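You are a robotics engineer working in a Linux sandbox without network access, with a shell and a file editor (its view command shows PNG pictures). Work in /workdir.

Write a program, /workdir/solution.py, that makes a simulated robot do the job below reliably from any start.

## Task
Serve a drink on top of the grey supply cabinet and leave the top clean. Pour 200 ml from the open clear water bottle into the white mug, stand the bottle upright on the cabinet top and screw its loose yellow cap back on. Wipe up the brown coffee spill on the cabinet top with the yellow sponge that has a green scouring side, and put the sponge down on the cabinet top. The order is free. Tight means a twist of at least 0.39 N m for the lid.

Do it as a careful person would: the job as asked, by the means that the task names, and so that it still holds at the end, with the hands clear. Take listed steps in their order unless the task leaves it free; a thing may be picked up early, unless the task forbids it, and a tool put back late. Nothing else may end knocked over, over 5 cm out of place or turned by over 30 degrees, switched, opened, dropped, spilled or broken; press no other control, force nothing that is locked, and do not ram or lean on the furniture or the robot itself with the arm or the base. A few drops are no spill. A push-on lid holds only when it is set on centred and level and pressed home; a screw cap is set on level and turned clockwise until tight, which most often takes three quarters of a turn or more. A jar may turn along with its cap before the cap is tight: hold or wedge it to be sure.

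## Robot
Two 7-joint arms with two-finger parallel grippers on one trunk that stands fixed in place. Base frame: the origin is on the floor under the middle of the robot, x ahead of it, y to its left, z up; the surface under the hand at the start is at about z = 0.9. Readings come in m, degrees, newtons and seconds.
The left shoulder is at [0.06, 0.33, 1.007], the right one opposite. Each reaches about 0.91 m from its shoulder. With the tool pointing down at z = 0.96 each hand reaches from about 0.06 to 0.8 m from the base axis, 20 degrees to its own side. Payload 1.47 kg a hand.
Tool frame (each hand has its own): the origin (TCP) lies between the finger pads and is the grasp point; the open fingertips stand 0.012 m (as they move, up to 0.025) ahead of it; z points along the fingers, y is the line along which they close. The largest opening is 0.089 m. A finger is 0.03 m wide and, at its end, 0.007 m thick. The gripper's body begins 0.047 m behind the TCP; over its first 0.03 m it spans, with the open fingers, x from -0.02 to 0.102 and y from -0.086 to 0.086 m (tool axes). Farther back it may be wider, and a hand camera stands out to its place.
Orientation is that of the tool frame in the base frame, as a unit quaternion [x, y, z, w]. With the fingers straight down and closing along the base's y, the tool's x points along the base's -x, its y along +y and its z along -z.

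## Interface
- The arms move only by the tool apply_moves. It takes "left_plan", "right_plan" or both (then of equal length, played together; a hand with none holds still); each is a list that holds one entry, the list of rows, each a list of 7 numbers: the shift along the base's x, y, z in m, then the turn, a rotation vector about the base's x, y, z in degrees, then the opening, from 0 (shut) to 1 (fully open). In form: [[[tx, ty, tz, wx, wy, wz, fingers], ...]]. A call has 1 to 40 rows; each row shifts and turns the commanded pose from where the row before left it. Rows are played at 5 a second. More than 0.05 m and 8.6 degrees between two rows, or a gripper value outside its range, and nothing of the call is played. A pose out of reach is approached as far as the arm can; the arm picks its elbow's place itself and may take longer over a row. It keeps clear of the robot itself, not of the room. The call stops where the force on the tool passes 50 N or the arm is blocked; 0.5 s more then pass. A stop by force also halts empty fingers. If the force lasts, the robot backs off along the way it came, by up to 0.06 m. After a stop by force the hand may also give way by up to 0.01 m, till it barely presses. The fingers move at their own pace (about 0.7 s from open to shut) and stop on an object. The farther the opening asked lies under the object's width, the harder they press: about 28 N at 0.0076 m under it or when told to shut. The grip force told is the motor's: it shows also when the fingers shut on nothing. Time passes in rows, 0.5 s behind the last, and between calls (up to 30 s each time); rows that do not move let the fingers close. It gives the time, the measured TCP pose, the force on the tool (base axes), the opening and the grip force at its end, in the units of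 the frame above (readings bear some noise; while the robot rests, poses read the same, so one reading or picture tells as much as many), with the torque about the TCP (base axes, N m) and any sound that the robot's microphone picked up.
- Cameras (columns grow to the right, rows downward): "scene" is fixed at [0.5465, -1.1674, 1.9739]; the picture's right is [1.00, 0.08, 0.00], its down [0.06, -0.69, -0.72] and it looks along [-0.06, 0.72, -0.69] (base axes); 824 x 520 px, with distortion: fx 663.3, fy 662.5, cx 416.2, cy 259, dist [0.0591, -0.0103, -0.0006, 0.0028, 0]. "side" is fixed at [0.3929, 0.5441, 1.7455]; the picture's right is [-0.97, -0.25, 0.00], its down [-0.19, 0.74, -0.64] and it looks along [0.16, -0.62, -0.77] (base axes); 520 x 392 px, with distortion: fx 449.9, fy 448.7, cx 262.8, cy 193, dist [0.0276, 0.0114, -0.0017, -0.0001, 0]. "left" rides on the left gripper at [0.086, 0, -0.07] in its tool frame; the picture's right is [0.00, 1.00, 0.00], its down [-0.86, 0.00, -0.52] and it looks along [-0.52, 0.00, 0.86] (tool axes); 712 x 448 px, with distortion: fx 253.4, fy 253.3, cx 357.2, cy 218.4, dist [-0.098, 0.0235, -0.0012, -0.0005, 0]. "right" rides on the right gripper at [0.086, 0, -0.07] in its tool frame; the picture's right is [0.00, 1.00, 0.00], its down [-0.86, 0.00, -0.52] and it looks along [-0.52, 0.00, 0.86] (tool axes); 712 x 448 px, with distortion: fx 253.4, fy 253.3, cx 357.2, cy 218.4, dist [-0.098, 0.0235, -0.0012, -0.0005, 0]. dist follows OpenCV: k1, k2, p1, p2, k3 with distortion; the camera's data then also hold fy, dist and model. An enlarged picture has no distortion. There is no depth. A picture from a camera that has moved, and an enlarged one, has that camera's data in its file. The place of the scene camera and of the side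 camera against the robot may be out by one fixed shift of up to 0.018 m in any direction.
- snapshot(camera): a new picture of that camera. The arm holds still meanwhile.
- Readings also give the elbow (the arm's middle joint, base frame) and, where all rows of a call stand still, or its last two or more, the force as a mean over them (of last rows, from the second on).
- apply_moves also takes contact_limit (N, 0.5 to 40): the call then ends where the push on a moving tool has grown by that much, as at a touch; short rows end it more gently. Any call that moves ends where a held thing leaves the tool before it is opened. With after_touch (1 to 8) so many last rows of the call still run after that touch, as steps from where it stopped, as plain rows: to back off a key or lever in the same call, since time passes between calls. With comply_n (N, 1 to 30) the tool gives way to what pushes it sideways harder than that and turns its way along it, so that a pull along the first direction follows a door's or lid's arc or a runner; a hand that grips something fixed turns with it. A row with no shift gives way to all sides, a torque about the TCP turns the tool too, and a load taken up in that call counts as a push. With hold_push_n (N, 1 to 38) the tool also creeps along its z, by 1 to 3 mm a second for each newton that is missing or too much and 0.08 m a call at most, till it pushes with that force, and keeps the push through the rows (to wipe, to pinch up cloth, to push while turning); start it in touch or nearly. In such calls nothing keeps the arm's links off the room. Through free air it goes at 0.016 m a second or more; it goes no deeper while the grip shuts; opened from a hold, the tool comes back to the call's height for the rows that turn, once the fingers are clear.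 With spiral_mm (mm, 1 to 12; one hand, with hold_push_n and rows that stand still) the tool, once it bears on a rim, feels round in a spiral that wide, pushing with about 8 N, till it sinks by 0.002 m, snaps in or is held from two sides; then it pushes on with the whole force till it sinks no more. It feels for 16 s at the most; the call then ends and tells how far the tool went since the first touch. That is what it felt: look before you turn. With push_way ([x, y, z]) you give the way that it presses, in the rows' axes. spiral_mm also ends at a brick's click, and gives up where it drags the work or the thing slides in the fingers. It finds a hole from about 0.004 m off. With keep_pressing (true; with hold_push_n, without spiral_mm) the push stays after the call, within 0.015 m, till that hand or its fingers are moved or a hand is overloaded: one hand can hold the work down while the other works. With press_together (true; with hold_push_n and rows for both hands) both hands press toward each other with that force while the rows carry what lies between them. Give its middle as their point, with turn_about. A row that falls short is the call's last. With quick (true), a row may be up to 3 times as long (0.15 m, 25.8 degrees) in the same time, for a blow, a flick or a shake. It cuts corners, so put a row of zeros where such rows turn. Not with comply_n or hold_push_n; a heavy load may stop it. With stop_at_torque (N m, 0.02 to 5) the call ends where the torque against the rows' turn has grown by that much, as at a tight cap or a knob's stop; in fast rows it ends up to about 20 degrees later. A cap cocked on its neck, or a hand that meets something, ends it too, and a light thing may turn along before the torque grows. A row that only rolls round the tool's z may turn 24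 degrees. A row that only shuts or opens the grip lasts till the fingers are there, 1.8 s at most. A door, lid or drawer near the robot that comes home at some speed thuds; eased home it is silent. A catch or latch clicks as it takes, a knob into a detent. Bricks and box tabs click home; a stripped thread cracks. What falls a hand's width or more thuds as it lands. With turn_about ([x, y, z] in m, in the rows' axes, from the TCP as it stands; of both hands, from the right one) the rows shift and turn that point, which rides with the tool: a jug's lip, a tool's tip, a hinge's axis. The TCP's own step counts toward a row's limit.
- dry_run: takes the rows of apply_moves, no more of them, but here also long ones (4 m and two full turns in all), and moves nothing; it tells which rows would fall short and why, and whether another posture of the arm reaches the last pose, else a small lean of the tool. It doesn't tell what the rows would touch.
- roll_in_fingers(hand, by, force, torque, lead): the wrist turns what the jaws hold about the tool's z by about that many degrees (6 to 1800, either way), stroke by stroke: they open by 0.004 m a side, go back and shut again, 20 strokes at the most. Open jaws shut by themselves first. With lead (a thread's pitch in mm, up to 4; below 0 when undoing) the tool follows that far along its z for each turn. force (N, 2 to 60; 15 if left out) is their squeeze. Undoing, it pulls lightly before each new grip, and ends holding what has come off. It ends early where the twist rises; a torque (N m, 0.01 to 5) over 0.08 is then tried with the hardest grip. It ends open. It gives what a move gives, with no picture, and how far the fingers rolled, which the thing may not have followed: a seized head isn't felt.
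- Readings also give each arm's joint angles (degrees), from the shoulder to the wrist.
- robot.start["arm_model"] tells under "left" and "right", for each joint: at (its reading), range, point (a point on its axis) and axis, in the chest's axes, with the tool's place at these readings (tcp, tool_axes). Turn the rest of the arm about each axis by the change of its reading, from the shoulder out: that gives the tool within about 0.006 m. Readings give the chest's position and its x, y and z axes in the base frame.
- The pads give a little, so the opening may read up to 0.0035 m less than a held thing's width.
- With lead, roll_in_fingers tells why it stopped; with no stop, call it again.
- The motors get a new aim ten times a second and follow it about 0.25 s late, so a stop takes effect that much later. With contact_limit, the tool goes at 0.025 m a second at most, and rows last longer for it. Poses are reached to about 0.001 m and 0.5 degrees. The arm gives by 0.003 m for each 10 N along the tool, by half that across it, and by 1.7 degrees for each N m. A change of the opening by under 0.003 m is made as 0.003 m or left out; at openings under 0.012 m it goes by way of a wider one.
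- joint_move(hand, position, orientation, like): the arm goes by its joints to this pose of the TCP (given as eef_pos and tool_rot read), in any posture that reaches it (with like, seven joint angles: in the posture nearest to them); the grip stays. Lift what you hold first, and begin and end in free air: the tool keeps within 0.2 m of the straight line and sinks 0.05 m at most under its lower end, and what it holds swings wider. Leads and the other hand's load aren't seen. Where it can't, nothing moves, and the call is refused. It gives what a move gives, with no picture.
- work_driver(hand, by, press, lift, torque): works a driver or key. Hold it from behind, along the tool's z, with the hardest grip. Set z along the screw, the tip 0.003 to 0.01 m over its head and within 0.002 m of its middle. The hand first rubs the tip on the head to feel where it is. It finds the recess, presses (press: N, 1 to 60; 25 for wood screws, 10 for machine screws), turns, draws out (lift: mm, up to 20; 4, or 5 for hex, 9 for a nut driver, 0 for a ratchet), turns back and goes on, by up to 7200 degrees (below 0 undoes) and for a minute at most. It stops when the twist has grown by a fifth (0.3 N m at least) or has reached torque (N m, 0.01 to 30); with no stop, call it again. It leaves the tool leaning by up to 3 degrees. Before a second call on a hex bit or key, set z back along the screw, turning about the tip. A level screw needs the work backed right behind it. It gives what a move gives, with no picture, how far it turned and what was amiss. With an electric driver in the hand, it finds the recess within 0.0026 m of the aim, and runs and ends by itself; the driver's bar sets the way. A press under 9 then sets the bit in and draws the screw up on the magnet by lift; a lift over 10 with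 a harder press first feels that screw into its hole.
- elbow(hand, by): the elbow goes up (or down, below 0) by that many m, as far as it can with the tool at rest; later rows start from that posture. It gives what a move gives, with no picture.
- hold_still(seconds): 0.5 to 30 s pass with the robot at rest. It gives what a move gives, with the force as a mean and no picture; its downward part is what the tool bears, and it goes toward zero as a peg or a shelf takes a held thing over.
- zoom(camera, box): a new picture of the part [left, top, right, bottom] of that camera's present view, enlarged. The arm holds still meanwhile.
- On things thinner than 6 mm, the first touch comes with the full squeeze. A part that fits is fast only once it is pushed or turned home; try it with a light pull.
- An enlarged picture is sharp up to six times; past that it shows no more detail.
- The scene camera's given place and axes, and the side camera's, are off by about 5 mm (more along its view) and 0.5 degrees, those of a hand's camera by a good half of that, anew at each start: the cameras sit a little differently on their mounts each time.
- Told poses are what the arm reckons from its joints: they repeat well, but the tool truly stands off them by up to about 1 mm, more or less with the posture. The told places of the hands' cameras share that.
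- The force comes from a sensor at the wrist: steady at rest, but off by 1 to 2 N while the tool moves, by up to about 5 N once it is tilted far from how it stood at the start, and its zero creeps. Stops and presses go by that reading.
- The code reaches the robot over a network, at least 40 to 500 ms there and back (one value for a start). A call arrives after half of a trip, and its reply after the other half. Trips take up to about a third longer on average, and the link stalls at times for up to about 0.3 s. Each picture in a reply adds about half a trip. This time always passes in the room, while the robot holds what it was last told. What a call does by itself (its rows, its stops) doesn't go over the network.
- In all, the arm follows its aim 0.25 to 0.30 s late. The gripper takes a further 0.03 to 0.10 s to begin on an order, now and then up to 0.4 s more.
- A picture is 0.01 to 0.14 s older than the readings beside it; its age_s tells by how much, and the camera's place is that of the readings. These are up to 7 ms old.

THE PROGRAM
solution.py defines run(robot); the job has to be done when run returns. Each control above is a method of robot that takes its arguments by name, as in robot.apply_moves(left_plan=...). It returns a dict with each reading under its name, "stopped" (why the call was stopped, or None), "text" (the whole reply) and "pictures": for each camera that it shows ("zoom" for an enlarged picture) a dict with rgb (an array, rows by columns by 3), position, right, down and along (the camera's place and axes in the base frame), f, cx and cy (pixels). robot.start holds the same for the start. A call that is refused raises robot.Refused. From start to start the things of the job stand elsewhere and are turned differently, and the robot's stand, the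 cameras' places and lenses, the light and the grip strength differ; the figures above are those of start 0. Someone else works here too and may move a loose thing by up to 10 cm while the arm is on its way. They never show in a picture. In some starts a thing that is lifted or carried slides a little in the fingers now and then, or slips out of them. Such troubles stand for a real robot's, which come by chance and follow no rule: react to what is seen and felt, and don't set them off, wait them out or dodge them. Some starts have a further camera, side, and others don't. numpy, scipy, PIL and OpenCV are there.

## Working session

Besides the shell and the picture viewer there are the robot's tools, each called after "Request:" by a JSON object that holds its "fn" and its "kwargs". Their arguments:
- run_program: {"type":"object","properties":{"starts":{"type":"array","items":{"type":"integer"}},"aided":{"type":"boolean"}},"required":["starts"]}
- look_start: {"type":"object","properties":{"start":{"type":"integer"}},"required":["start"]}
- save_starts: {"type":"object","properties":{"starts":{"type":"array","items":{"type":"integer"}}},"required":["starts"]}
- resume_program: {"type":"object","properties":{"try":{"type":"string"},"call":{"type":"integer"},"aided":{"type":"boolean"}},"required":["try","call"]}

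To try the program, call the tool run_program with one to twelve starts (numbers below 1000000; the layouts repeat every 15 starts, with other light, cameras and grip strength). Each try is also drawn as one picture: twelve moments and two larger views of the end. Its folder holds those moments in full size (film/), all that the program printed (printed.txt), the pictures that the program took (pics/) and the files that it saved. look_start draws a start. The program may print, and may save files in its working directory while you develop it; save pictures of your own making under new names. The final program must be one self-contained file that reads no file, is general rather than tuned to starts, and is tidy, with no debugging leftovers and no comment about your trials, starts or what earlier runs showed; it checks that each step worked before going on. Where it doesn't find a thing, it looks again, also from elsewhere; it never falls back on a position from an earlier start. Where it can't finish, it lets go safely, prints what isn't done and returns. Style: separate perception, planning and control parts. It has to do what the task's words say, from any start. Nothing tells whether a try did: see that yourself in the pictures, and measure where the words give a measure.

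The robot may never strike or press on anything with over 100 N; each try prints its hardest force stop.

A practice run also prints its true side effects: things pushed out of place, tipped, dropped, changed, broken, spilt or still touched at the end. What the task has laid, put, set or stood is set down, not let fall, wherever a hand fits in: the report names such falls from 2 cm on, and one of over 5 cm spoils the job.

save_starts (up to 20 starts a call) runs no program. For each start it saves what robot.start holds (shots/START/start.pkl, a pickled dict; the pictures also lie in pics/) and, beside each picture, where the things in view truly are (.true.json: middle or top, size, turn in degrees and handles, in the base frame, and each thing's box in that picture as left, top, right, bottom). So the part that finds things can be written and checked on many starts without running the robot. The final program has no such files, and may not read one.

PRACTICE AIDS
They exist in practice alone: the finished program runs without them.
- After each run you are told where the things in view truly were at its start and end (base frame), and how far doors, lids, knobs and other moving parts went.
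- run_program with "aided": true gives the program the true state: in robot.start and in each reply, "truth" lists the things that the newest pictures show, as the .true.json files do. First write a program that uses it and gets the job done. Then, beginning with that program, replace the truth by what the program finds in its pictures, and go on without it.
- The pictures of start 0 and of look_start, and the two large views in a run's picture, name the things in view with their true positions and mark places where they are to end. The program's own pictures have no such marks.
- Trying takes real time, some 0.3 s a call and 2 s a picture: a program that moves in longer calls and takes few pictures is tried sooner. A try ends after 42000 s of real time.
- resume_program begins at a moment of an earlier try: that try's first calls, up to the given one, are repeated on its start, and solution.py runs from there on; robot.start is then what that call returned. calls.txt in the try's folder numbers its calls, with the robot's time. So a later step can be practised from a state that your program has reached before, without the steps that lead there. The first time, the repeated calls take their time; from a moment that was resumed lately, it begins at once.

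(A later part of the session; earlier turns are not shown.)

```bash
cd /workdir/dev; cat src/d_control.py
```

```text
# ======================================================================================================
# Control
# ======================================================================================================

class Body:
    """The robot's calls, and the state of its hands as the last reply told it."""

    def __init__(self, robot):
        self.robot = robot
        chest = np.array(robot.start["chest position"])
        self.hands = {name: Hand(Arm(robot.start["arm_model"][name], chest)) for name in HANDS}
        self.openings = dict.fromkeys(HANDS, 1.0)
        self.gains = {name: white_balance(robot.start["pictures"][name]["rgb"]) for name in HANDS}
        self.lenses = {name: View(robot.start["pictures"][name], 1.0, np.zeros((0, 4))) for name in HANDS}
        self.time = 0.0
        self.read(robot.start)

    def read(self, reply):
        for name, hand in self.hands.items():
            if f"{name}_eef_pos" in reply:
                hand.pose = shift(reply[f"{name}_eef_pos"])
                hand.pose[:3, :3] = Rotation.from_quat(reply[f"{name}_tool_rot"]).as_matrix()
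                hand.angles = np.radians(reply[f"{name}_joint angles"])
                hand.width, hand.squeeze = min(reply[f"{name}_gripper_width"], OPEN), reply[f"{name}_gripper_force"]
        self.time = reply.get("t", self.time)
        return reply

    def call(self, control, **arguments):
        try:
            return self.read(getattr(self.robot, control)(**arguments))
        except self.robot.Refused as refusal:
            raise Trouble(f"{control} was refused: {refusal}") from refusal

    def rows(self, name, poses, step, swing):
        rows = []
        for start, goal in zip([self.hands[name].pose, *poses], poses):
            change = np.r_[origin(goal) - origin(start), rotation_between(start, goal)]
            count = max(1, int(np.ceil(max(length(change[:3]) / step, length(change[3:]) / swing))))
            rows += [[*(change / count).tolist(), float(self.openings[name])]] * count
        return rows

    def play(self, name, rows, **options):
        """Plays rows and returns why they were stopped, or None."""
        hand = self.hands[name]
        for first in range(0, len(rows), 40):
            stopped = self.call("apply_moves", **{f"{name}_plan": [rows[first:first + 40]]}, **options)["stopped"]
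            if hand.load and not self.holds(name, hand.load):
                raise Trouble(f"the {hand.load} slipped out of the {name} hand")
            if stopped:
                return stopped
        return None

    def move(self, name, *poses, step=0.04, swing=8.0, **options):
        """Moves through the poses, by at most this step and swing a row, and makes sure of the arrival."""
        stopped = self.play(name, self.rows(name, poses, step, swing), **options)
        pose = self.hands[name].pose
        if stopped or length(origin(pose) - origin(poses[-1])) > 0.008 or length(rotation_between(pose, poses[-1])) > 4:
            raise Trouble(f"the {name} hand did not arrive: {stopped or 'it is out of reach'}")

    def unwind(self, name):
        """Brings the arm into its working posture, with the tool where it is, if its joints stand far from that."""
        hand = self.hands[name]
        if np.abs(np.degrees(hand.angles) - POSTURES[name]).max() > 40:
            self.call("joint_move", hand=name, position=origin(hand.pose).tolist(), like=list(POSTURES[name]),
                      orientation=Rotation.from_matrix(hand.pose[:3, :3]).as_quat().tolist())

    def lower(self, name, pose, past, force, step=0.003):
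        """Goes down to the pose, or that far past it, until it touches. Returns its height over the pose then."""
        stopped = self.play(name, self.rows(name, [raised(pose, -past)], step, 2.0), contact_limit=force)
        return self.hands[name].pose[2, 3] - pose[2, 3] if stopped else -np.inf

    def set_opening(self, name, opening):
        if opening != self.openings[name]:
            self.openings[name] = opening
            self.play(name, [[0.0] * 6 + [float(opening)]] * 2)

    def grip(self, name, thing):
        """Closes the fingers. On the soft bottle a first, light squeeze tells how far they may go."""
        self.set_opening(name, GRIP_OPENING[thing])
        if thing == "bottle" and self.holds(name, thing):
            farther = np.clip((BOTTLE_SQUEEZE - self.hands[name].squeeze) / SQUEEZE_PER_METRE, 0.0032, 0.006)
            self.set_opening(name, GRIP_OPENING[thing] - farther / OPEN)
        return self.holds(name, thing)

    def holds(self, name, thing):
        hand = self.hands[name]
        return hand.squeeze > 2 and abs(hand.width - HELD_WIDTH[thing]) < 0.25 * HELD_WIDTH[thing]

    def can_pass(self, name, poses):
        rows = self.rows(name, poses, 0.1, 20.0)
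        rows = rows if len(rows) <= 40 else self.rows(name, poses, 1.0, 180.0)
        return "every row is in reach" in self.call("dry_run", **{f"{name}_plan": [rows]})["text"]

    def weigh(self, name):
        """The grams that pull down on the tool at rest."""
        return -self.call("hold_still", seconds=1.5)[f"{name}_mean force"][2] / 0.00981

    def roll(self, name, angle):
        """Turns the cap between the fingers by up to that angle. Returns how far, and the twist that ended it."""
        torque = 1.45 * CAP_TORQUE
        reply = self.call("roll_in_fingers", hand=name, by=angle, force=20, torque=torque if angle > 0 else 2 * torque,
                          lead=float(np.sign(angle)) * CAP_PITCH_MM)
        self.openings[name] = 0.0 if self.holds(name, "cap") else self.hands[name].width / OPEN
        stopped = reply["stopped"] or ""
        slipping = re.search(r"about ([\d.]+) N m", stopped)
        return reply["fingers rolled"], torque if "torque asked for" in stopped else float(slipping[1]) if slipping else 0.0

    def wait(self, seconds):
        self.call("hold_still", seconds=seconds)

    def view(self, name, picture):
        return View(picture, self.gains[name], np.concatenate([hand.spheres() for hand in self.hands.values()]))

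    def look(self, name):
        return self.view(name, self.call("snapshot", camera=name)["pictures"][name])

    def zoom(self, name, point, size):
        """An enlarged view of a region of that size around the point."""
        lens = self.lenses[name]
        camera = self.hands[name].pose @ shift(CAMERA_PLACE) @ turn(Y, -CAMERA_TILT) @ turn(Z, 90)
        local = transform(inverse(camera), point + size / 2 * np.r_[np.eye(3), -np.eye(3)])
        pixels = lens.distort(np.clip(local[:, :2] / np.maximum(local[:, 2:], 0.01), -lens.span, lens.span))
        low, high = np.clip(pixels.min(0), 0, lens.size - 24), np.clip(pixels.max(0), 24, lens.size)
        box = [int(value) for value in (*low, *np.maximum(high, low + 24))]
        return self.view(name, self.call("zoom", camera=name, box=box)["pictures"]["zoom"])


class Handling:
    """Looking, travelling, picking up and setting down: the skills that the steps of the job share."""

    SIDES = {"left": 1, "right": -1}

    def __init__(self, robot):
        self.body = Body(robot)
        self.hands = self.body.hands
        self.scene = self.planner = self.grid = None
        self.bias = dict.fromkeys(HANDS, np.zeros(3))
        self.false_alarms = []
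        self.marks = {}
        self.tare = 0.0

    # Looking

    def lookout(self, name):
        return hand_pose([0.35, 0.18 * self.SIDES[name], TOP + 0.38], 180)

    def parking(self, name):
        return hand_pose([0.3, 0.34 * self.SIDES[name], TOP + 0.38], 180)

    def begin(self):
        """Brings the hands to their lookouts, high over everything, and maps the cabinet top from there."""
        for name in HANDS:
            self.body.move(name, self.lookout(name))
        views = [self.body.look(name) for name in HANDS]
        self.scene = Scene(*find_cabinet(views))
        self.planner = Planner(self.scene, self.hands)
        self.grid = Grid(self.scene.low - 0.01, self.scene.high + 0.01)
        self.survey(FINDERS, views)
        for name in HANDS:
            self.park(name)

    def find_all(self, views):
        loads = [hand.load for hand in self.hands.values()]
        found = {thing: finder(views, self.grid) for thing, finder in FINDERS.items() if thing not in loads}
        return {thing: pose for thing, pose in found.items() if pose is not None}

    def survey(self, wanted=(), views=None):
        """Finds the things anew, from more and more places until all that are wanted or known have shown."""
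        free = [name for name in HANDS if not self.hands[name].load]
        if views is None:
            for name in free:
                self.travel(name, self.lookout(name))
            views = [self.body.look(name) for name in HANDS]
        wanted = set(wanted) | self.scene.things.keys()
        found = self.find_all(views)
        middle = np.clip((self.scene.low[1] + self.scene.high[1]) / 2 + 0.12, -0.1, 0.1)
        for name, x, y, pitch in (("right", 0.43, middle - 0.08, 105), ("left", 0.43, middle + 0.1, 105),
                                  ("right", 0.32, middle - 0.26, 90), ("left", 0.32, middle + 0.36, 90)):
            if name in free and not wanted <= found.keys():
                if OTHER[name] in free:
                    self.park(OTHER[name])
                self.travel(name, hand_pose([x, y, TOP + 0.36], 180, pitch))
                views.append(self.body.look(name))
                found = self.find_all(views)
        self.scene.things.update(found)
        self.scene.cloth = find_patch(views, self.grid, "blue", 2e-3)
        self.scene.spill = find_patch(views, self.grid, "brown", 5e-5)
        return found

    def require(self, *things):
        missing = set(things) - self.survey(things).keys()
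        if missing:
            raise Trouble("could not find the " + " or the ".join(sorted(missing)))

    def make_sure_nothing_moved(self):
        """Looks from where the hands are. A thing that shows elsewhere than known calls for a new survey."""
        views = [self.body.look(name) for name in HANDS]
        for thing, pose in self.find_all(views).items():
            known = self.scene.things.get(thing, pose)
            doubted = any(name == thing and length(place - origin(pose)) < 0.02 for name, place in self.false_alarms)
            if length(origin(pose) - origin(known)) > (0.08 if thing == "sprayer" else 0.02) and not doubted:
                self.false_alarms.append((thing, origin(pose)))
                raise Trouble(f"the {thing} is not where it was")
        return views

    def sight_from_above(self, name, thing, known, slack=0.025):
        """The foot of the cap or the bottle under this hand, corrected for how its camera sits; or None."""
        view = self.body.zoom(name, origin(known) + BANDS[thing][1] * Z, 0.075)
        foot = measure_from_above(view, thing, known, slack, 1.0 if thing in self.scene.things else BOTTLE_SQUASH)
        return None if foot is None else foot - self.hands[name].pose[:3, :3] @ self.bias[name]

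    def zoom_on_ring(self, name, bottle):
        return self.body.zoom(name, transform(bottle, BANDS["bottle"][1] * Z[None])[0], 0.07)

    def sight_from_side(self, name, slack=0.03):
        """The foot of the bottle that stands before the open fingers or between them, or None."""
        known = self.scene.things["bottle"]
        view = self.zoom_on_ring(name, known)
        foot = measure_from_side(view, known, slack)
        return None if foot is None else reconcile(origin(known), foot, view.place)

    def read_level(self, name, least, most):
        """The millilitres in the mug before this hand's camera, or None if no water line shows within the bounds."""
        mug = self.scene.things["mug"]
        view = self.body.zoom(name, origin(mug) + MUG_HEIGHT * Z, 0.12)
        foot = measure_mug(view, mug)
        sight = origin(mug) + MUG_HEIGHT * Z - view.place
        if foot is None or length(foot - origin(mug) - sight * (foot[2] - TOP) / sight[2]) > 0.018:
            raise Trouble("the mug is not where it was")
        return measure_serving(view, foot, least, most)

    # Moving

    def pace(self, name):
        return {"step": 0.025, "swing": 5.0} if self.hands[name].load == "bottle" else {}

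    def start_on(self, name, plans, purpose):
        """Travels to the start of the first of these plans that the arm can carry out, and returns that plan."""
        for plan in itertools.islice(plans, 14):
            width = self.hands[name].width
            self.hands[name].width = plan.choice.get("opening", width / OPEN) * OPEN
            route = self.planner.route(name, plan.way)
            self.hands[name].width = width
            if route and self.body.can_pass(name, route + list(plan.way[1:])):
                self.body.openings[name] = plan.choice.get("opening", self.body.openings[name])
                for pose in route:
                    self.body.move(name, pose, **self.pace(name))
                return plan
        raise Trouble(f"the {name} hand has no way to {purpose}")

    def travel(self, name, goal):
        pose = self.hands[name].pose
        if length(origin(pose) - origin(goal)) > 0.004 or length(rotation_between(pose, goal)) > 2:
            self.start_on(name, [Plan(goal[None], {})] * 3, "where it should go")

    def park(self, name):
        self.travel(name, self.parking(name))
        if not self.hands[name].load:
            with contextlib.suppress(Trouble):
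                self.body.unwind(name)

    # Picking up and setting down

    def grasp(self, name, thing):
        """Closes the hand on a thing, after a last look at it from close by."""
        hand = self.hands[name]
        plan = self.start_on(name, self.planner.grasps(name, thing), f"the {thing}")
        views = self.make_sure_nothing_moved()
        known = self.scene.things[thing]
        seen = self.refine(name, thing, views[HANDS.index(name)])
        self.scene.things[thing] = seen
        hover, goal = (seen @ inverse(known) @ pose for pose in plan.way[:2])
        self.body.move(name, hover)
        self.body.move(name, goal, step=0.01, contact_limit=8)
        if thing == "bottle":
            foot = self.sight_from_side(name, 0.022)
            if foot is None or length(foot - origin(seen)) > 0.006:
                self.body.move(name, hover, step=0.02)
                raise Trouble("the bottle is not between the fingers")
            seen = standing(*foot[:2], bearing(goal[:3, 0] + goal[:3, 2]))
            self.tare = self.body.weigh(name)
        elif thing == "sponge" and not shows_sponge(self.body.look(name), seen):
            self.body.move(name, hover, step=0.02)
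            raise Trouble("the sponge is not between the fingers")
        if not self.body.grip(name, thing):
            self.body.set_opening(name, plan.choice["opening"])
            self.body.move(name, hover, step=0.02)
            raise Trouble(f"the {name} hand did not get hold of the {thing}")
        grip = inverse(hand.pose) @ seen
        grip[1, 3] = 0.0
        hand.load, hand.grip = thing, grip
        del self.scene.things[thing]
        self.marks[name] = grip, self.load_mark(name, grip)

    def refine(self, name, thing, view):
        """The pose of the thing as the hovering hand sees it."""
        known = self.scene.things[thing]
        if thing == "sponge":
            seen = find_sponge([view], Grid(origin(known) - 0.09, origin(known) + 0.09, 0.001))
            seen = seen if seen is None or seen[:3, 0] @ known[:3, 0] > 0 else seen @ turn(Z, 180)
        else:
            foot = self.sight_from_above(name, thing, known) if thing == "cap" else self.sight_from_side(name)
            seen = None if foot is None else standing(*foot[:2])
        if seen is None or length(origin(seen) - origin(known)) > 0.025 or seen[:3, 0] @ known[:3, 0] < 0.97:
            raise Trouble(f"the {thing} is not under the {name} hand")
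        return seen

    def load_mark(self, name, grip):
        """How the hand's camera sees the load against this grip, its own errors included; or None."""
        hand = self.hands[name]
        if hand.load == "bottle":
            return measure_held_bottle(self.body.look(name), hand.pose, grip)
        pose = hand.pose @ grip
        return measure_held_cap(self.body.zoom(name, origin(pose), 0.07), pose) if hand.load == "cap" else None

    def follow_slip(self, name):
        """Corrects the grip by how the load has slid since it was taken. Returns how far at the pads, and its turn."""
        hand, (first, mark) = self.hands[name], self.marks[name]
        if mark is None:
            return 0.0, 0.0
        now = self.load_mark(name, first)
        if now is not None:
            grip = slid(first, *(now - mark)) if hand.load == "bottle" else shift((now - mark) * X) @ first
        elif hand.load == "bottle":
            grip = slid(first, BOTTLE_BLIND_LEAN + np.degrees(np.arcsin(first[2, 2])), 0.0)
        else:
            return np.inf, 0.0
        spheres = SPHERES[hand.load]
        if length(placed(grip, spheres) - placed(hand.grip, spheres)).max() > (0.002 if hand.load == "bottle" else 0.0005):
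            hand.grip = grip
        return length(origin(hand.grip @ inverse(first))), length(rotation_between(first, hand.grip))

    def pick_up(self, name, thing):
        """Lifts a thing off the top. Returns its grams, if it is the bottle."""
        self.grasp(name, thing)
        self.body.move(name, raised(self.hands[name].pose, 0.04), step=0.01)
        grams = self.body.weigh(name) - self.tare if thing == "bottle" else None
        if grams is not None and grams < 2 * BOTTLE_GRAMS:
            self.let_go(name)
            raise Trouble("the bottle slid back onto the top")
        return grams

    def set_down(self, name, wish):
        """Stands the load on a free place of the top, lets go and draws back."""
        hand = self.hands[name]
        thing = hand.load
        for _ in range(5):
            self.follow_slip(name)
            grip = hand.grip
            plan = self.start_on(name, self.planner.placings(name, wish), f"a place for the {thing}")
            try:
                self.make_sure_nothing_moved()
            except Trouble:
                self.survey()
                continue
            self.follow_slip(name)
            if hand.grip is not grip:
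                continue
            self.body.move(name, raised(plan.way[1], 0.025), step=0.01)
            touched = np.isfinite(self.body.lower(name, plan.way[1], 0.012, 3.5))
            self.follow_slip(name)
            if touched and length(rotation_between(grip, hand.grip)) < 3:
                return self.let_go(name)
            self.body.move(name, plan.way[0], step=0.01)
        raise Trouble(f"the {thing} did not come to stand on the top")

    def let_go(self, name):
        hand = self.hands[name]
        pose, thing = hand.pose @ hand.grip, hand.load
        self.scene.things[thing] = standing(*origin(pose)[:2], bearing(pose[:3, 0]) * (thing == "sponge"))
        hand.load = None
        self.body.set_opening(name, RELEASE_OPENING[thing])
        self.body.move(name, hand.pose @ shift(-0.09 * Z), step=0.015)

    def relocate(self, name, thing, wish):
        self.park(OTHER[name])
        self.pick_up(name, thing)
        self.set_down(name, wish)


class Pouring:
    """One hand tilts the bottle over the mug, while the other hand's camera reads the level."""

    def __init__(self, handling, water, name, watcher):
        self.handling, self.body, self.water = handling, handling.body, water
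        self.name, self.watcher = name, watcher
        self.tilt, self.last_tilt = 0.0, water.tilt_for(3, min(SERVING - water.served + 110, water.kept - 40))
        self.grip, self.plan = handling.hands[name].grip, None

    def carry_out(self):
        handling, planner, water = self.handling, self.handling.planner, self.water
        self.plan = handling.start_on(self.name, planner.pours(self.name, self.last_tilt), "the mug")
        watches = planner.watches(self.watcher, planner.swept(self.name, self.plan.way[:-1]))
        handling.start_on(self.watcher, watches, "a view into the mug")
        handling.make_sure_nothing_moved()
        self.follow_slip()
        try:
            self.tilt_to(max(water.tilt_for(0, -50) - 5, 45), 4.0)
            for _ in range(3):
                self.follow_slip()
                water.served = handling.read_level(self.watcher, water.served - 60, water.served + 40) or water.served
                if water.served > SERVING - 0.7 * SERVING_SLACK:
                    break
                self.tilt_to(max(water.tilt_for(0, -25), 50), 1.5)
                self.stream()
                self.tilt_to(max(water.tilt_for(0, -50) - 5, 45), 4.0)
                self.body.wait(8)
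        finally:
            if self.body.holds(self.name, "bottle"):
                self.tilt_to(0.0, 4.0)

    def stream(self):
        """Keeps up a steady stream that thins as the mug fills, and returns when what is under way will do."""
        water, clock, least = self.water, self.body.time, self.water.served - 10
        for _ in range(40):
            missing, flow = SERVING - water.served, water.flow(self.tilt)
            if missing < 0.5 + 2.6 * flow or (self.tilt >= self.last_tilt and flow < 1.5):
                break
            flow, before = np.clip(missing / 6, 3.0, 10.0), self.tilt
            self.tilt_to(min(water.tilt_for(flow, 2 * flow), self.tilt + 3, self.last_tilt), 0.6)
            water.run(np.r_[np.linspace(before, self.tilt, 6), [self.tilt] * 3], self.body.time - clock)
            clock = self.body.time
            level = self.handling.read_level(self.watcher, least, water.served + 50)
            if level is not None:
                water.correct(level - SWELL)
                least = level - 15
            self.follow_slip()

    def tilt_to(self, goal, swing):
        tilts = np.linspace(self.tilt, goal, int(abs(goal - self.tilt) / swing) + 2)[1:]
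        mug, self.tilt = origin(self.handling.scene.things["mug"]), goal
        self.body.move(self.name, *pouring_pose(mug, self.grip, tilts, **self.plan.choice), step=0.03)

    def follow_slip(self):
        slide, pivot = self.handling.follow_slip(self.name)
        if slide > 0.012 or pivot > 10:
            raise Trouble("the bottle has slid too far in the fingers")
        self.grip = self.handling.hands[self.name].grip
```

```bash
cd /workdir/dev; cat src/b_perception.py
```

```text
# ======================================================================================================
# Perception
# ======================================================================================================

def ramp(values, zero, one):
    return np.clip((values - zero) / (one - zero), 0, 1)


def mean_seen(values, axis=0):
    """The mean of the values that are not NaN, and NaN where there is none."""
    values = np.asarray(values)
    count = np.isfinite(values).sum(axis)
    return np.where(count > 0, np.nansum(values, axis) / np.maximum(count, 1), np.nan)


def climb(score, start, steps):
    """The values near the start at which the score is highest. Each row of steps is a way in which to search."""
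    options = {"initial_simplex": np.r_[np.zeros((1, len(start))), np.eye(len(start))], "xatol": 0.05, "fatol": np.inf}
    best = optimize.minimize(lambda units: -score(start + units @ steps), 0 * start, method="Nelder-Mead", options=options)
    return start + best.x @ steps


def white_balance(rgb):
    """The gains that make a picture's commonest tint, that of the grey surfaces, neutral."""
    pixels = cv2.blur(rgb.astype(np.float32), (5, 5))[::4, ::4].reshape(-1, 3)
    pixels = pixels[(pixels.min(1) > 0.5 * np.median(pixels)) & (pixels.max(1) < 245)]
    tints, tint = np.log(pixels / pixels[:, 1:2]), np.zeros(3)
    for window in (0.25, 0.15, 0.08, 0.05):
        near = length(tints - tint) < window
        if near.any():
            tint = np.median(tints[near], 0)
    return np.exp(-tint).astype(np.float32)


class View:
    """A picture with its camera's geometry, its colour layers and the spheres that stand in its way."""

    DEPTH_MAP = (128, 80)

    def __init__(self, picture, gains, blockers):
        self.place = np.array(picture["position"], float)
        self.axes = np.array([picture[name] for name in ("right", "down", "along")], float)
        self.focal = np.array([picture["f"], picture.get("fy", picture["f"])], float)
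        self.centre = np.array([picture["cx"], picture["cy"]], float)
        self.lens = np.array(picture.get("dist", np.zeros(5)), float)
        self.size = np.array(picture["rgb"].shape[1::-1])
        self.span = 1.25 * np.maximum(self.centre, self.size - self.centre) / self.focal
        self.free = self.free_depths(blockers)
        self.layers = self.colour_layers(picture["rgb"].astype(np.float32) * gains)

    @staticmethod
    def colour_layers(rgb):
        light = np.log(rgb.sum(2) + 9)
        red, green, blue = np.moveaxis(cv2.GaussianBlur(rgb, (0, 0), 0.6), 2, 0)
        total = red + green + blue + 9
        warm, amber = (red - green) / total, (green - blue) / total
        hue = warm / np.maximum(amber, 0.02)
        return {
            "light": light, "warm": warm, "tan": warm + amber,
            "yellow": ramp(amber, 0.06, 0.15) * ramp(hue, 0.85, 0.65) * ramp(hue, -0.15, 0.05),
            "brown": ramp(warm + amber, 0.1, 0.2) * ramp(hue, 0.55, 0.75),
            "green": ramp(warm, -0.04, -0.11) * ramp(amber, 0.04, 0.09),
            "teal": ramp(warm, -0.07, -0.15) * ramp(np.abs(amber), 0.07, 0.04),
            "blue": ramp(amber, -0.03, -0.065) * ramp(warm, -0.015, -0.04),
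        }

    def free_depths(self, blockers):
        """A coarse map of how far each line of sight runs before it meets a blocker."""
        spans = [np.linspace(-span, span, count) for span, count in zip(self.span, self.DEPTH_MAP)]
        rays = vectors(*np.meshgrid(*spans), 1)
        centres = (blockers[:, :3] - self.place) @ self.axes.T
        ahead = (centres[:, 2] > 0) & (length(centres) > blockers[:, 3] + 0.01)
        centres, radii = centres[ahead], blockers[ahead, 3] + 0.003
        along = (rays / length(rays)[..., None]) @ centres.T
        hit = (along > 0) & (length(centres) ** 2 - along ** 2 < radii ** 2)
        return np.where(hit, along, np.inf).min(-1, initial=np.inf)

    def slopes(self, points):
        local = (points - self.place) @ self.axes.T
        return np.clip(local[..., :2] / np.maximum(local[..., 2:], 1e-6), -self.span, self.span), length(local)

    def distort(self, slopes):
        k1, k2, p1, p2, k3 = self.lens
        u, v = slopes[..., 0], slopes[..., 1]
        r2 = u * u + v * v
        gain = 1 + r2 * (k1 + r2 * (k2 + r2 * k3)) + 2 * (p1 * v + p2 * u)
        return np.stack([u * gain + p2 * r2, v * gain + p1 * r2], -1) * self.focal + self.centre

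    def project(self, points):
        return self.distort(self.slopes(points)[0])

    def rays(self, pixels):
        """The lines of sight of these pixels, in the base's axes."""
        slopes = (pixels - self.centre) / self.focal
        for _ in range(12):
            slopes = slopes + (pixels - self.distort(slopes)) / self.focal
        return vectors(*slopes.T, 1) @ self.axes

    def yellow_blobs(self):
        """For each whole yellow blob: the lines of sight of its outline, its solidity and the colours around it."""
        mask = ndimage.binary_closing(self.layers["yellow"] > 0.3, iterations=2, border_value=0)
        labels, _ = ndimage.label(mask, np.ones((3, 3)))
        blobs = []
        for index, window in enumerate(ndimage.find_objects(labels), 1):
            extent = max(part.stop - part.start for part in window)
            if extent < 8 or any(part.start <= 2 or part.stop >= size - 2 for part, size in zip(window, mask.shape)):
                continue
            reach = 3 + min(extent // 6, 12)
            window = tuple(slice(max(part.start - reach, 0), part.stop + reach) for part in window)
            blob = ndimage.binary_fill_holes(labels[window] == index)
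            around = ndimage.binary_dilation(blob, iterations=reach) & ~ndimage.binary_dilation(blob)
            outline = np.argwhere(blob & ~ndimage.binary_erosion(blob))[:, ::-1] + [window[1].start, window[0].start]
            corners = (outline[:, None] + circle(0.3, 4)[:, :2]).reshape(-1, 2)
            solidity = blob.sum() / cv2.contourArea(cv2.convexHull(np.float32(corners)))
            neighbours = {name: layer[window][around].mean() for name, layer in self.layers.items()}
            blobs.append((self.rays(corners), solidity, neighbours))
        return blobs

    def shade(self, layer, points):
        """A layer's values where these points of the room fall in the picture, whatever stands before them."""
        return ndimage.map_coordinates(self.layers[layer], np.moveaxis(self.project(points), -1, 0)[::-1], order=1)

    def sample(self, layer, points):
        """A layer's values at these points of the room, NaN where the picture does not show them."""
        slopes, distance = self.slopes(points)
        pixels = self.distort(slopes)
        cells = np.rint((slopes / self.span + 1) / 2 * (np.array(self.DEPTH_MAP) - 1)).astype(int)
        seen = np.all((pixels >= 0) & (pixels <= self.size - 1), -1) & (distance < self.free[cells[..., 1], cells[..., 0]])
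        values = np.full(seen.shape, np.nan, np.float32)
        values[seen] = ndimage.map_coordinates(self.layers[layer], pixels[seen].T[::-1], order=1)
        return values


class Grid:
    """A level grid onto which pictures are projected, so that things at its height show in their true size."""

    def __init__(self, low, high, step=0.002):
        self.step = step
        self.x, self.y = np.meshgrid(np.arange(low[0], high[0], step), np.arange(low[1], high[1], step), indexing="ij")

    def contains(self, point):
        return self.x[0, 0] < point[0] < self.x[-1, 0] and self.y[0, 0] < point[1] < self.y[0, -1]

    def points(self, height=0.0):
        return vectors(self.x, self.y, TOP + height)

    def maps(self, views, layer, height):
        points = self.points(height)
        return [view.sample(layer, points) for view in views]

    def ring_mean(self, values, inner, outer):
        """The mean over a ring around each cell, NaN where much of the ring is not seen."""
        reach = int(outer / self.step) + 1
        radius = self.step * np.hypot(*np.mgrid[-reach:reach + 1, -reach:reach + 1])
        kernel = ((radius >= inner) & (radius <= outer)).astype(np.float32)
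        total, seen = (cv2.filter2D(image, -1, kernel / kernel.sum(), borderType=cv2.BORDER_CONSTANT)
                       for image in (np.nan_to_num(values), np.isfinite(values).astype(np.float32)))
        return np.where(seen > 0.6, total / np.maximum(seen, 0.6), np.nan)

    def best_place(self, scores, least):
        """The place on which the views' scores agree, or None. Each view may be out by a few millimetres."""
        reach = 2 * int(0.004 / self.step) + 1
        known = [np.nan_to_num(score, nan=-1) for score in scores]
        widened = [np.where(np.isnan(score), np.nan, ndimage.maximum_filter(filled, reach))
                   for score, filled in zip(scores, known)]
        agreed = np.nansum(widened, 0) / (np.isfinite(widened).sum(0) + 0.1)
        row, column = np.unravel_index(np.argmax(agreed), agreed.shape)
        if agreed[row, column] < least:
            return None
        near = np.hypot(self.x - self.x[row, column], self.y - self.y[row, column]) < 0.009
        places, weights = [], []
        for score in (filled[near] for filled in known if filled[near].max() > least):
            weight = np.maximum(score - 0.8 * score.max(), 0)
            places.append(np.average([self.x[near], self.y[near]], 1, weight))
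            weights.append(score.max() ** 2)
        return np.average(places, 0, weights)

    def patches(self, mask, least_area):
        """The connected patches of a mask as points on the top, largest first."""
        labels, count = ndimage.label(mask)
        sizes = np.bincount(labels.ravel(), minlength=count + 1)[1:]
        points = self.points()
        return [points[labels == index + 1] for index in np.argsort(-sizes) if sizes[index] * self.step ** 2 >= least_area]


def evidence(views, layer, points):
    return mean_seen([view.sample(layer, points) for view in views])


def find_cabinet(views):
    """The near right and far left corners of the cabinet top, which is lighter than what lies below it."""
    grid = Grid((0.23, -0.8), (0.95, 0.5))
    maps = np.array(grid.maps(views, "light", 0.0))
    rows, columns = cells = np.rint(CABINET_SIZE / grid.step).astype(int)
    rises = []
    for axis in (0, 1):
        steps = np.clip(np.roll(maps, -2, axis + 1) - np.roll(maps, 2, axis + 1), -0.25, 0.25)
        steps = ndimage.gaussian_filter1d(np.nan_to_num(mean_seen(steps)), 1, axis)
        stretch = cells[1 - axis]
        rises.append(ndimage.uniform_filter1d(steps, stretch, 1 - axis, origin=-(stretch // 2)))
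    front, back = rises[0][:-rows, :-columns], rises[0][rows:, :-columns]
    right, left = rises[1][:-rows, :-columns], rises[1][:-rows, columns:]
    scores = front - left + 0.2 * (np.abs(back) + np.abs(right))
    corner = np.unravel_index(np.argmax(scores), scores.shape)
    low = np.array([grid.x[corner], grid.y[corner]])
    return low, low + CABINET_SIZE


def find_film(views, scene, wiped):
    """The points at the wiped ones where the top is still browner than around them; None if they are hidden."""
    grid = Grid(wiped.min(0) - 0.04, wiped.max(0) + 0.04)
    reach = cKDTree(wiped).query(grid.points())[0]
    residues = []
    for view, tan in zip(views, grid.maps(views, "tan", 0.0)):
        tan = grid.ring_mean(np.where(scene.hides(view.place, grid.points()), np.float32("nan"), tan), 0, 0.004)
        surroundings = tan[(reach > 0.01) & (reach < 0.04) & np.isfinite(tan)]
        if len(surroundings) > 100:
            residues.append(tan - np.median(surroundings))
    if not residues or np.isfinite(mean_seen(residues)[reach < 0.003]).mean() < 0.9:
        return None
    film = (mean_seen(residues) > 0.016) & (reach < 0.012)
    return np.concatenate(grid.patches(ndimage.binary_opening(film), 6e-5) + [np.zeros((0, 3))])


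def sight_bands(view, name):
    """The places on the top at which the cap or the bottle would show as one of the view's yellow blobs.

    The known height of the thing's band gives one distance and its known width another; they have to agree.
    """
    radius, foot, top = BANDS[name]
    backdrops = ("green", "teal") if name == "cap" else ("green", "teal", "brown")
    for rays, solidity, neighbours in view.yellow_blobs:
        middle = bearing(rays.mean(0))
        sideways = (bearing(rays) - middle + 180) % 360 - 180
        rises = rays[:, 2] / length(rays[:, :2])
        if rises.max() > -0.2:
            continue
        distance = (TOP + foot - view.place[2]) / rises.min() + radius
        if name == "cap":
            far = (TOP + top - view.place[2]) / rises.max() - radius
            if solidity < 0.85 or abs(far - distance) > 0.006 + 0.015 * far:
                continue
            distance = (distance + far) / 2
        by_width = radius / np.sin(np.radians(np.ptp(sideways)) / 2)
        if 0.82 < by_width / distance < 1.25 and sum(neighbours[layer] for layer in backdrops) < 0.1:
            yield vectors(*view.place[:2], TOP) + distance * heading(middle + (sideways.min() + sideways.max()) / 2)


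def find_band(views, grid, name):
    """The cap, or the clear bottle by the yellow ring on its neck: the place that most views agree on."""
    places = np.array([place for view in views for place in sight_bands(view, name) if grid.contains(place)])
    if not len(places):
        return None
    agree = length(places[:, None] - places) < 0.015
    best = agree[np.argmax(agree.sum(1))]
    if agree[~best].sum(1).max(initial=0) >= best.sum():
        return None
    return standing(*np.median(places[best], 0)[:2])


def find_cap(views, grid):
    return find_band(views, grid, "cap")


def find_bottle(views, grid):
    return find_band(views, grid, "bottle")


def rim_scores(grid, light):
    """How much each cell looks like the middle of the mug's bright rim."""
    def moved(offset):
        return ndimage.shift(light, -np.rint(offset[:2] / grid.step), order=0, cval=np.nan)

    total, count = np.zeros(light.shape), np.zeros(light.shape)
    for way in circle(1.0, 32):
        inside, rim, outside = (moved(radius * way) for radius in (0.033, 0.039, 0.045))
        ridge = np.clip((rim - inside) / 0.15, -1, 1) + 0.5 * np.clip((rim - outside) / 0.15, -1, 1)
        total, count = total + np.nan_to_num(ridge), count + np.isfinite(ridge)
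    return np.where(count >= 22, total / 1.5 / np.maximum(count, 22), np.nan)


def find_mug(views, grid):
    """The mug by its rim; its x axis points to the handle."""
    place = grid.best_place([rim_scores(grid, light) for light in grid.maps(views, "light", MUG_HEIGHT)], 0.66)
    if place is None:
        return None
    poses = standing(*place, np.arange(0, 360, 4))
    bar, left, right = (np.array([view.sample("light", transform(poses, MUG_HANDLE + aside * Y)) for view in views])
                        for aside in (0, 0.012, -0.012))
    ridges = np.clip(np.minimum(bar - left, bar - right), -0.05, 0.25)
    scores = ndimage.gaussian_filter1d(np.nan_to_num(mean_seen(mean_seen(ridges), 1)), 1.5, mode="wrap")
    return poses[np.argmax(scores)]


def find_sponge(views, grid):
    """The sponge by its green side; its x axis runs along its length."""
    green = mean_seen(grid.maps(views, "green", SPONGE_SIZE[2] - 0.003))
    for patch in grid.patches(ndimage.binary_opening(green > 0.5, iterations=2), 0.003):
        middle, sides, angle = cv2.minAreaRect(patch[:, :2].astype(np.float32))
        if np.abs(np.sort(sides)[::-1] - SPONGE_SIZE[:2]).max() < 0.012:
            return standing(*middle, angle + 90 * (sides[1] > sides[0]))
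    return None


def shows_sponge(view, pose):
    """Whether the sponge's green side fills what the view shows of this pose."""
    x, y = combinations(*(np.linspace(0.006 - side / 2, side / 2 - 0.006, 12) for side in SPONGE_SIZE[:2]))
    return not mean_seen(view.sample("green", transform(pose, vectors(x, y, SPONGE_SIZE[2])))) < 0.6


def find_sprayer(views, grid):
    """The spray bottle by its teal label and collar; its x axis points to the nozzle."""
    views = [view for view in views if view.place[2] > TOP + 0.3]
    if not views:
        return None
    label, collar = ([grid.ring_mean(teal, 0, radius) for teal in grid.maps(views, "teal", height)]
                     for radius, height in ((0.02, 0.04), (0.011, 0.217)))
    place = grid.best_place([np.sqrt(np.maximum(a, 0) * np.maximum(b, 0)) for a, b in zip(label, collar)], 0.3)
    if place is None:
        return None
    poses = standing(*place, np.arange(0, 360, 5))
    teal = np.array([[0.05, 0, 0.26], [0.04, 0, 0.22], [0.038, 0, 0.04], [-0.038, 0, 0.04]])
    scores = np.nan_to_num(evidence(views, "teal", transform(poses, teal)), nan=0.3).sum(1)
    return poses[np.argmax(ndimage.gaussian_filter1d(scores, 2, mode="wrap"))]


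FINDERS = {"mug": find_mug, "bottle": find_bottle, "cap": find_cap, "sponge": find_sponge, "sprayer": find_sprayer}


def find_patch(views, grid, layer, least_area):
    """The points of the top that a flat thing of that colour covers."""
    mask = np.any([ndimage.binary_opening(values > 0.6, iterations=2) for values in grid.maps(views, layer, 0.0)], 0)
    return np.concatenate(grid.patches(mask, least_area) + [np.zeros((0, 3))])


def fit_band(view, name, pose_of, axes, squash=1.0, least=0.45):
    """The values for which the pose of the cap or the bottle lays its yellow band on the one in view, or None.

    Every combination of the values on the axes is tried. The best is then fitted to the band's lower edge and
    flanks, which works also where something yellow shows behind a part of it.
    """
    radius, lower, upper = BANDS[name]
    eye = transform(inverse(pose_of(*np.zeros(len(axes)))), view.place[None])[0]
    tangent = np.degrees(np.arccos(min(radius / length(eye[:2]), 0.4)))
    shares = np.r_[[-1] * 10, np.linspace(-0.85, 0.85, 24), [1] * 10]
    ways, on_flank = heading(bearing(eye) + tangent * shares), np.abs(shares[:, None]) == 1
    edge = ways * [radius, squash * radius, 0] + (lower + 0.4 * on_flank * (upper - lower)) * Z
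    outward = np.where(on_flank, ways, 0.7 * (ways - Z))

    def yellow(values, reaches, part=slice(None)):
        points = edge[part] + np.reshape(reaches, (-1, 1, 1)) * outward[part]
        return view.shade("yellow", transform(pose_of(*values)[..., None, :, :], points))

    def overhang(units):
        """By how many millimetres the yellow reaches past each point of the outline."""
        line = yellow(start + units * steps, np.linspace(-0.001, 0.0015, 26))
        return 0.1 * (np.minimum.accumulate(line[10:]).sum(0) + np.maximum.accumulate(line[9::-1]).sum(0) - 10.5)

    def rates(units):
        return np.array([overhang(units + step) - overhang(units - step) for step in 0.25 * np.eye(len(axes))]).T / 0.5

    trials, steps = np.array(combinations(*axes)), np.array([axis[1] - axis[0] for axis in axes])
    contrast = yellow(trials, [-0.0006, 0.0012], slice(None, None, 2)).mean(2) @ [1, -1]
    if contrast.max() < least:
        return None
    start = trials[:, np.argmax(contrast)]
    return start + steps * optimize.least_squares(overhang, 0 * start, rates, loss="cauchy", f_scale=0.4, max_nfev=20).x


def measure_from_above(view, name, guess, slack, squash):
    """The foot of the cap or the bottle on the level of the guess and within the slack of it, or None."""
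    offset = fit_band(view, name, lambda x, y: shift(vectors(x, y, 0)) @ guess, [np.arange(-slack, slack, 0.0008)] * 2, squash)
    return None if offset is None else origin(guess) + [*offset, 0]


def measure_from_side(view, guess, slack):
    """The foot of the bottle, in all three directions, from a camera about level with its ring; or None."""
    sight = origin(guess) + BANDS["bottle"][1] * Z - view.place
    ways = np.array([sight / length(sight), heading(bearing(sight) + 90), Z])
    axes = np.arange(-slack, slack, 0.004), np.arange(-slack, slack, 0.001), np.arange(-0.009, 0.009, 0.001)
    offset = fit_band(view, "bottle", lambda *values: shift(vectors(*values) @ ways) @ guess, axes)
    return None if offset is None else origin(guess) + offset @ ways


def reconcile(known, seen, eye):
    """Moves a known foot toward the one seen from the side, by as much as the camera's own error cannot explain."""
    along = heading(bearing(seen - eye))
    for way, error in ((along, 0.009), (np.cross(Z, along), 0.002)):
        offset = (seen - known) @ way
        known = known + way * (offset - np.clip(offset, -error, error))
    return known


def measure_held_cap(view, foot):
    """How far the held cap's lower edge stands from its expected middle toward the camera, or None."""
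    way = transform(inverse(foot), view.place[None])[0] * (X + Y)
    reaches = np.arange(0.006, 0.03, 0.0001)
    line = reaches[:, None, None] * way / length(way) + np.linspace(-0.002, 0.002, 9)[:, None] * np.cross(Z, way) / length(way)
    yellow = view.shade("yellow", transform(foot, line)).mean(1) > 0.5
    return float(reaches[np.argmin(yellow)]) if yellow[0] and not yellow.all() else None


def measure_held_bottle(view, tool, grip):
    """How far the bottle seems to have pivoted, slid and sagged from this grip, or None."""
    axes = np.arange(-20, 36, 1.5), np.arange(-0.028, 0.008, 0.001), np.arange(-6, 6.1, 1.0)
    return fit_band(view, "bottle", lambda *values: tool @ slid(grip, *values), axes, BOTTLE_SQUASH, 0.63)


def measure_cap_gap(view, bottle):
    """The bare stretch of neck that shows between the ring of the held bottle and the cap over it."""
    radius, lower, _ = BANDS["bottle"]
    heights = np.arange(lower - 0.009, CAP_SEAT + CAP_HEIGHT, 0.0001)
    ways = heading(np.array([[145], [180], [215]]) + np.arange(-8, 9, 2))
    yellow = view.shade("yellow", transform(bottle, radius * ways + heights[:, None, None, None] * Z)).mean(2) > 0.6
    columns = [ndimage.binary_opening(column, iterations=10) for column in yellow.T]
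    return 0.0001 * np.median([110 - column[np.argmax(column):][:110].sum() for column in columns])


def measure_mug(view, guess):
    """The foot of the mug as this close view shows it, from the outline of its rounded rim, or None."""
    grid = Grid(origin(guess) - 0.065, origin(guess) + 0.065, 0.001)
    scores = [rim_scores(grid, read("light", grid.points(MUG_HEIGHT))) for read in (view.sample, view.shade)]
    place = grid.best_place([np.fmax(*scores)], 0.45)
    if place is None:
        return None
    foot, bead = vectors(*place, TOP), (MUG_OUTER - MUG_INNER) / 2
    angles, sides = np.r_[-95:96:2.5, 100:261:2.5], np.r_[[1] * 77, [-1] * 65]
    ways = heading(bearing(foot - view.place) + angles)
    core = (MUG_OUTER - bead) * ways + (MUG_HEIGHT - bead) * Z
    normals = np.cross(np.cross(Z, ways), view.place - foot - core)
    normals *= (sides / length(normals))[:, None]

    def contrast(foot, blur):
        rim, beyond = (view.sample("light", foot + core + (bead + aside) * normals) for aside in (-blur, blur))
        return np.nansum(np.clip(rim - beyond, -0.1, 0.5))

    for blur in (0.0016, 0.0008, 0.0004):
        foot = climb(functools.partial(contrast, blur=blur), foot, blur * np.array([X, Y, (view.place - foot - MUG_HEIGHT * Z) / MUG_OUTER]))
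    return foot


def measure_serving(view, foot, least, most):
    """The millilitres in the mug, within bounds, from the line where the water's tint begins on its far wall; or None."""
    step = 0.00025
    heights = np.arange(MUG_PROFILE[0][0], MUG_HEIGHT - 0.003, step)
    radii = np.interp(heights, *MUG_PROFILE)
    wall = radii[:, None, None] * heading(bearing(foot - view.place) + np.arange(-55, 56))
    points = foot + wall + heights[:, None, None] * Z
    sights = view.place - points
    mouth = points + sights * ((foot[2] + MUG_HEIGHT - points[..., 2:]) / sights[..., 2:])
    inside = (length((mouth - foot)[..., :2]) < MUG_INNER - 0.0015) | (heights[:, None] > MUG_HEIGHT - 0.015)
    warm = np.where(inside, view.sample("warm", points), np.nan)
    bands = np.mean([np.roll(warm, offset, 0) for offset in range(-4, 5)], 0)
    steps = np.clip(bands[10:] - bands[:-10], -0.02, 0.04)[4:-4]
    volumes = np.cumsum(np.pi * radii ** 2 * step * 1e6)[8:-10]
    strength = np.where((np.isfinite(steps).sum(1) >= 25) & (volumes > max(least, 25)) & (volumes < most), mean_seen(steps, 1), 0)
    return float(volumes[np.argmax(strength)]) if strength.max() > 0.007 else None
```

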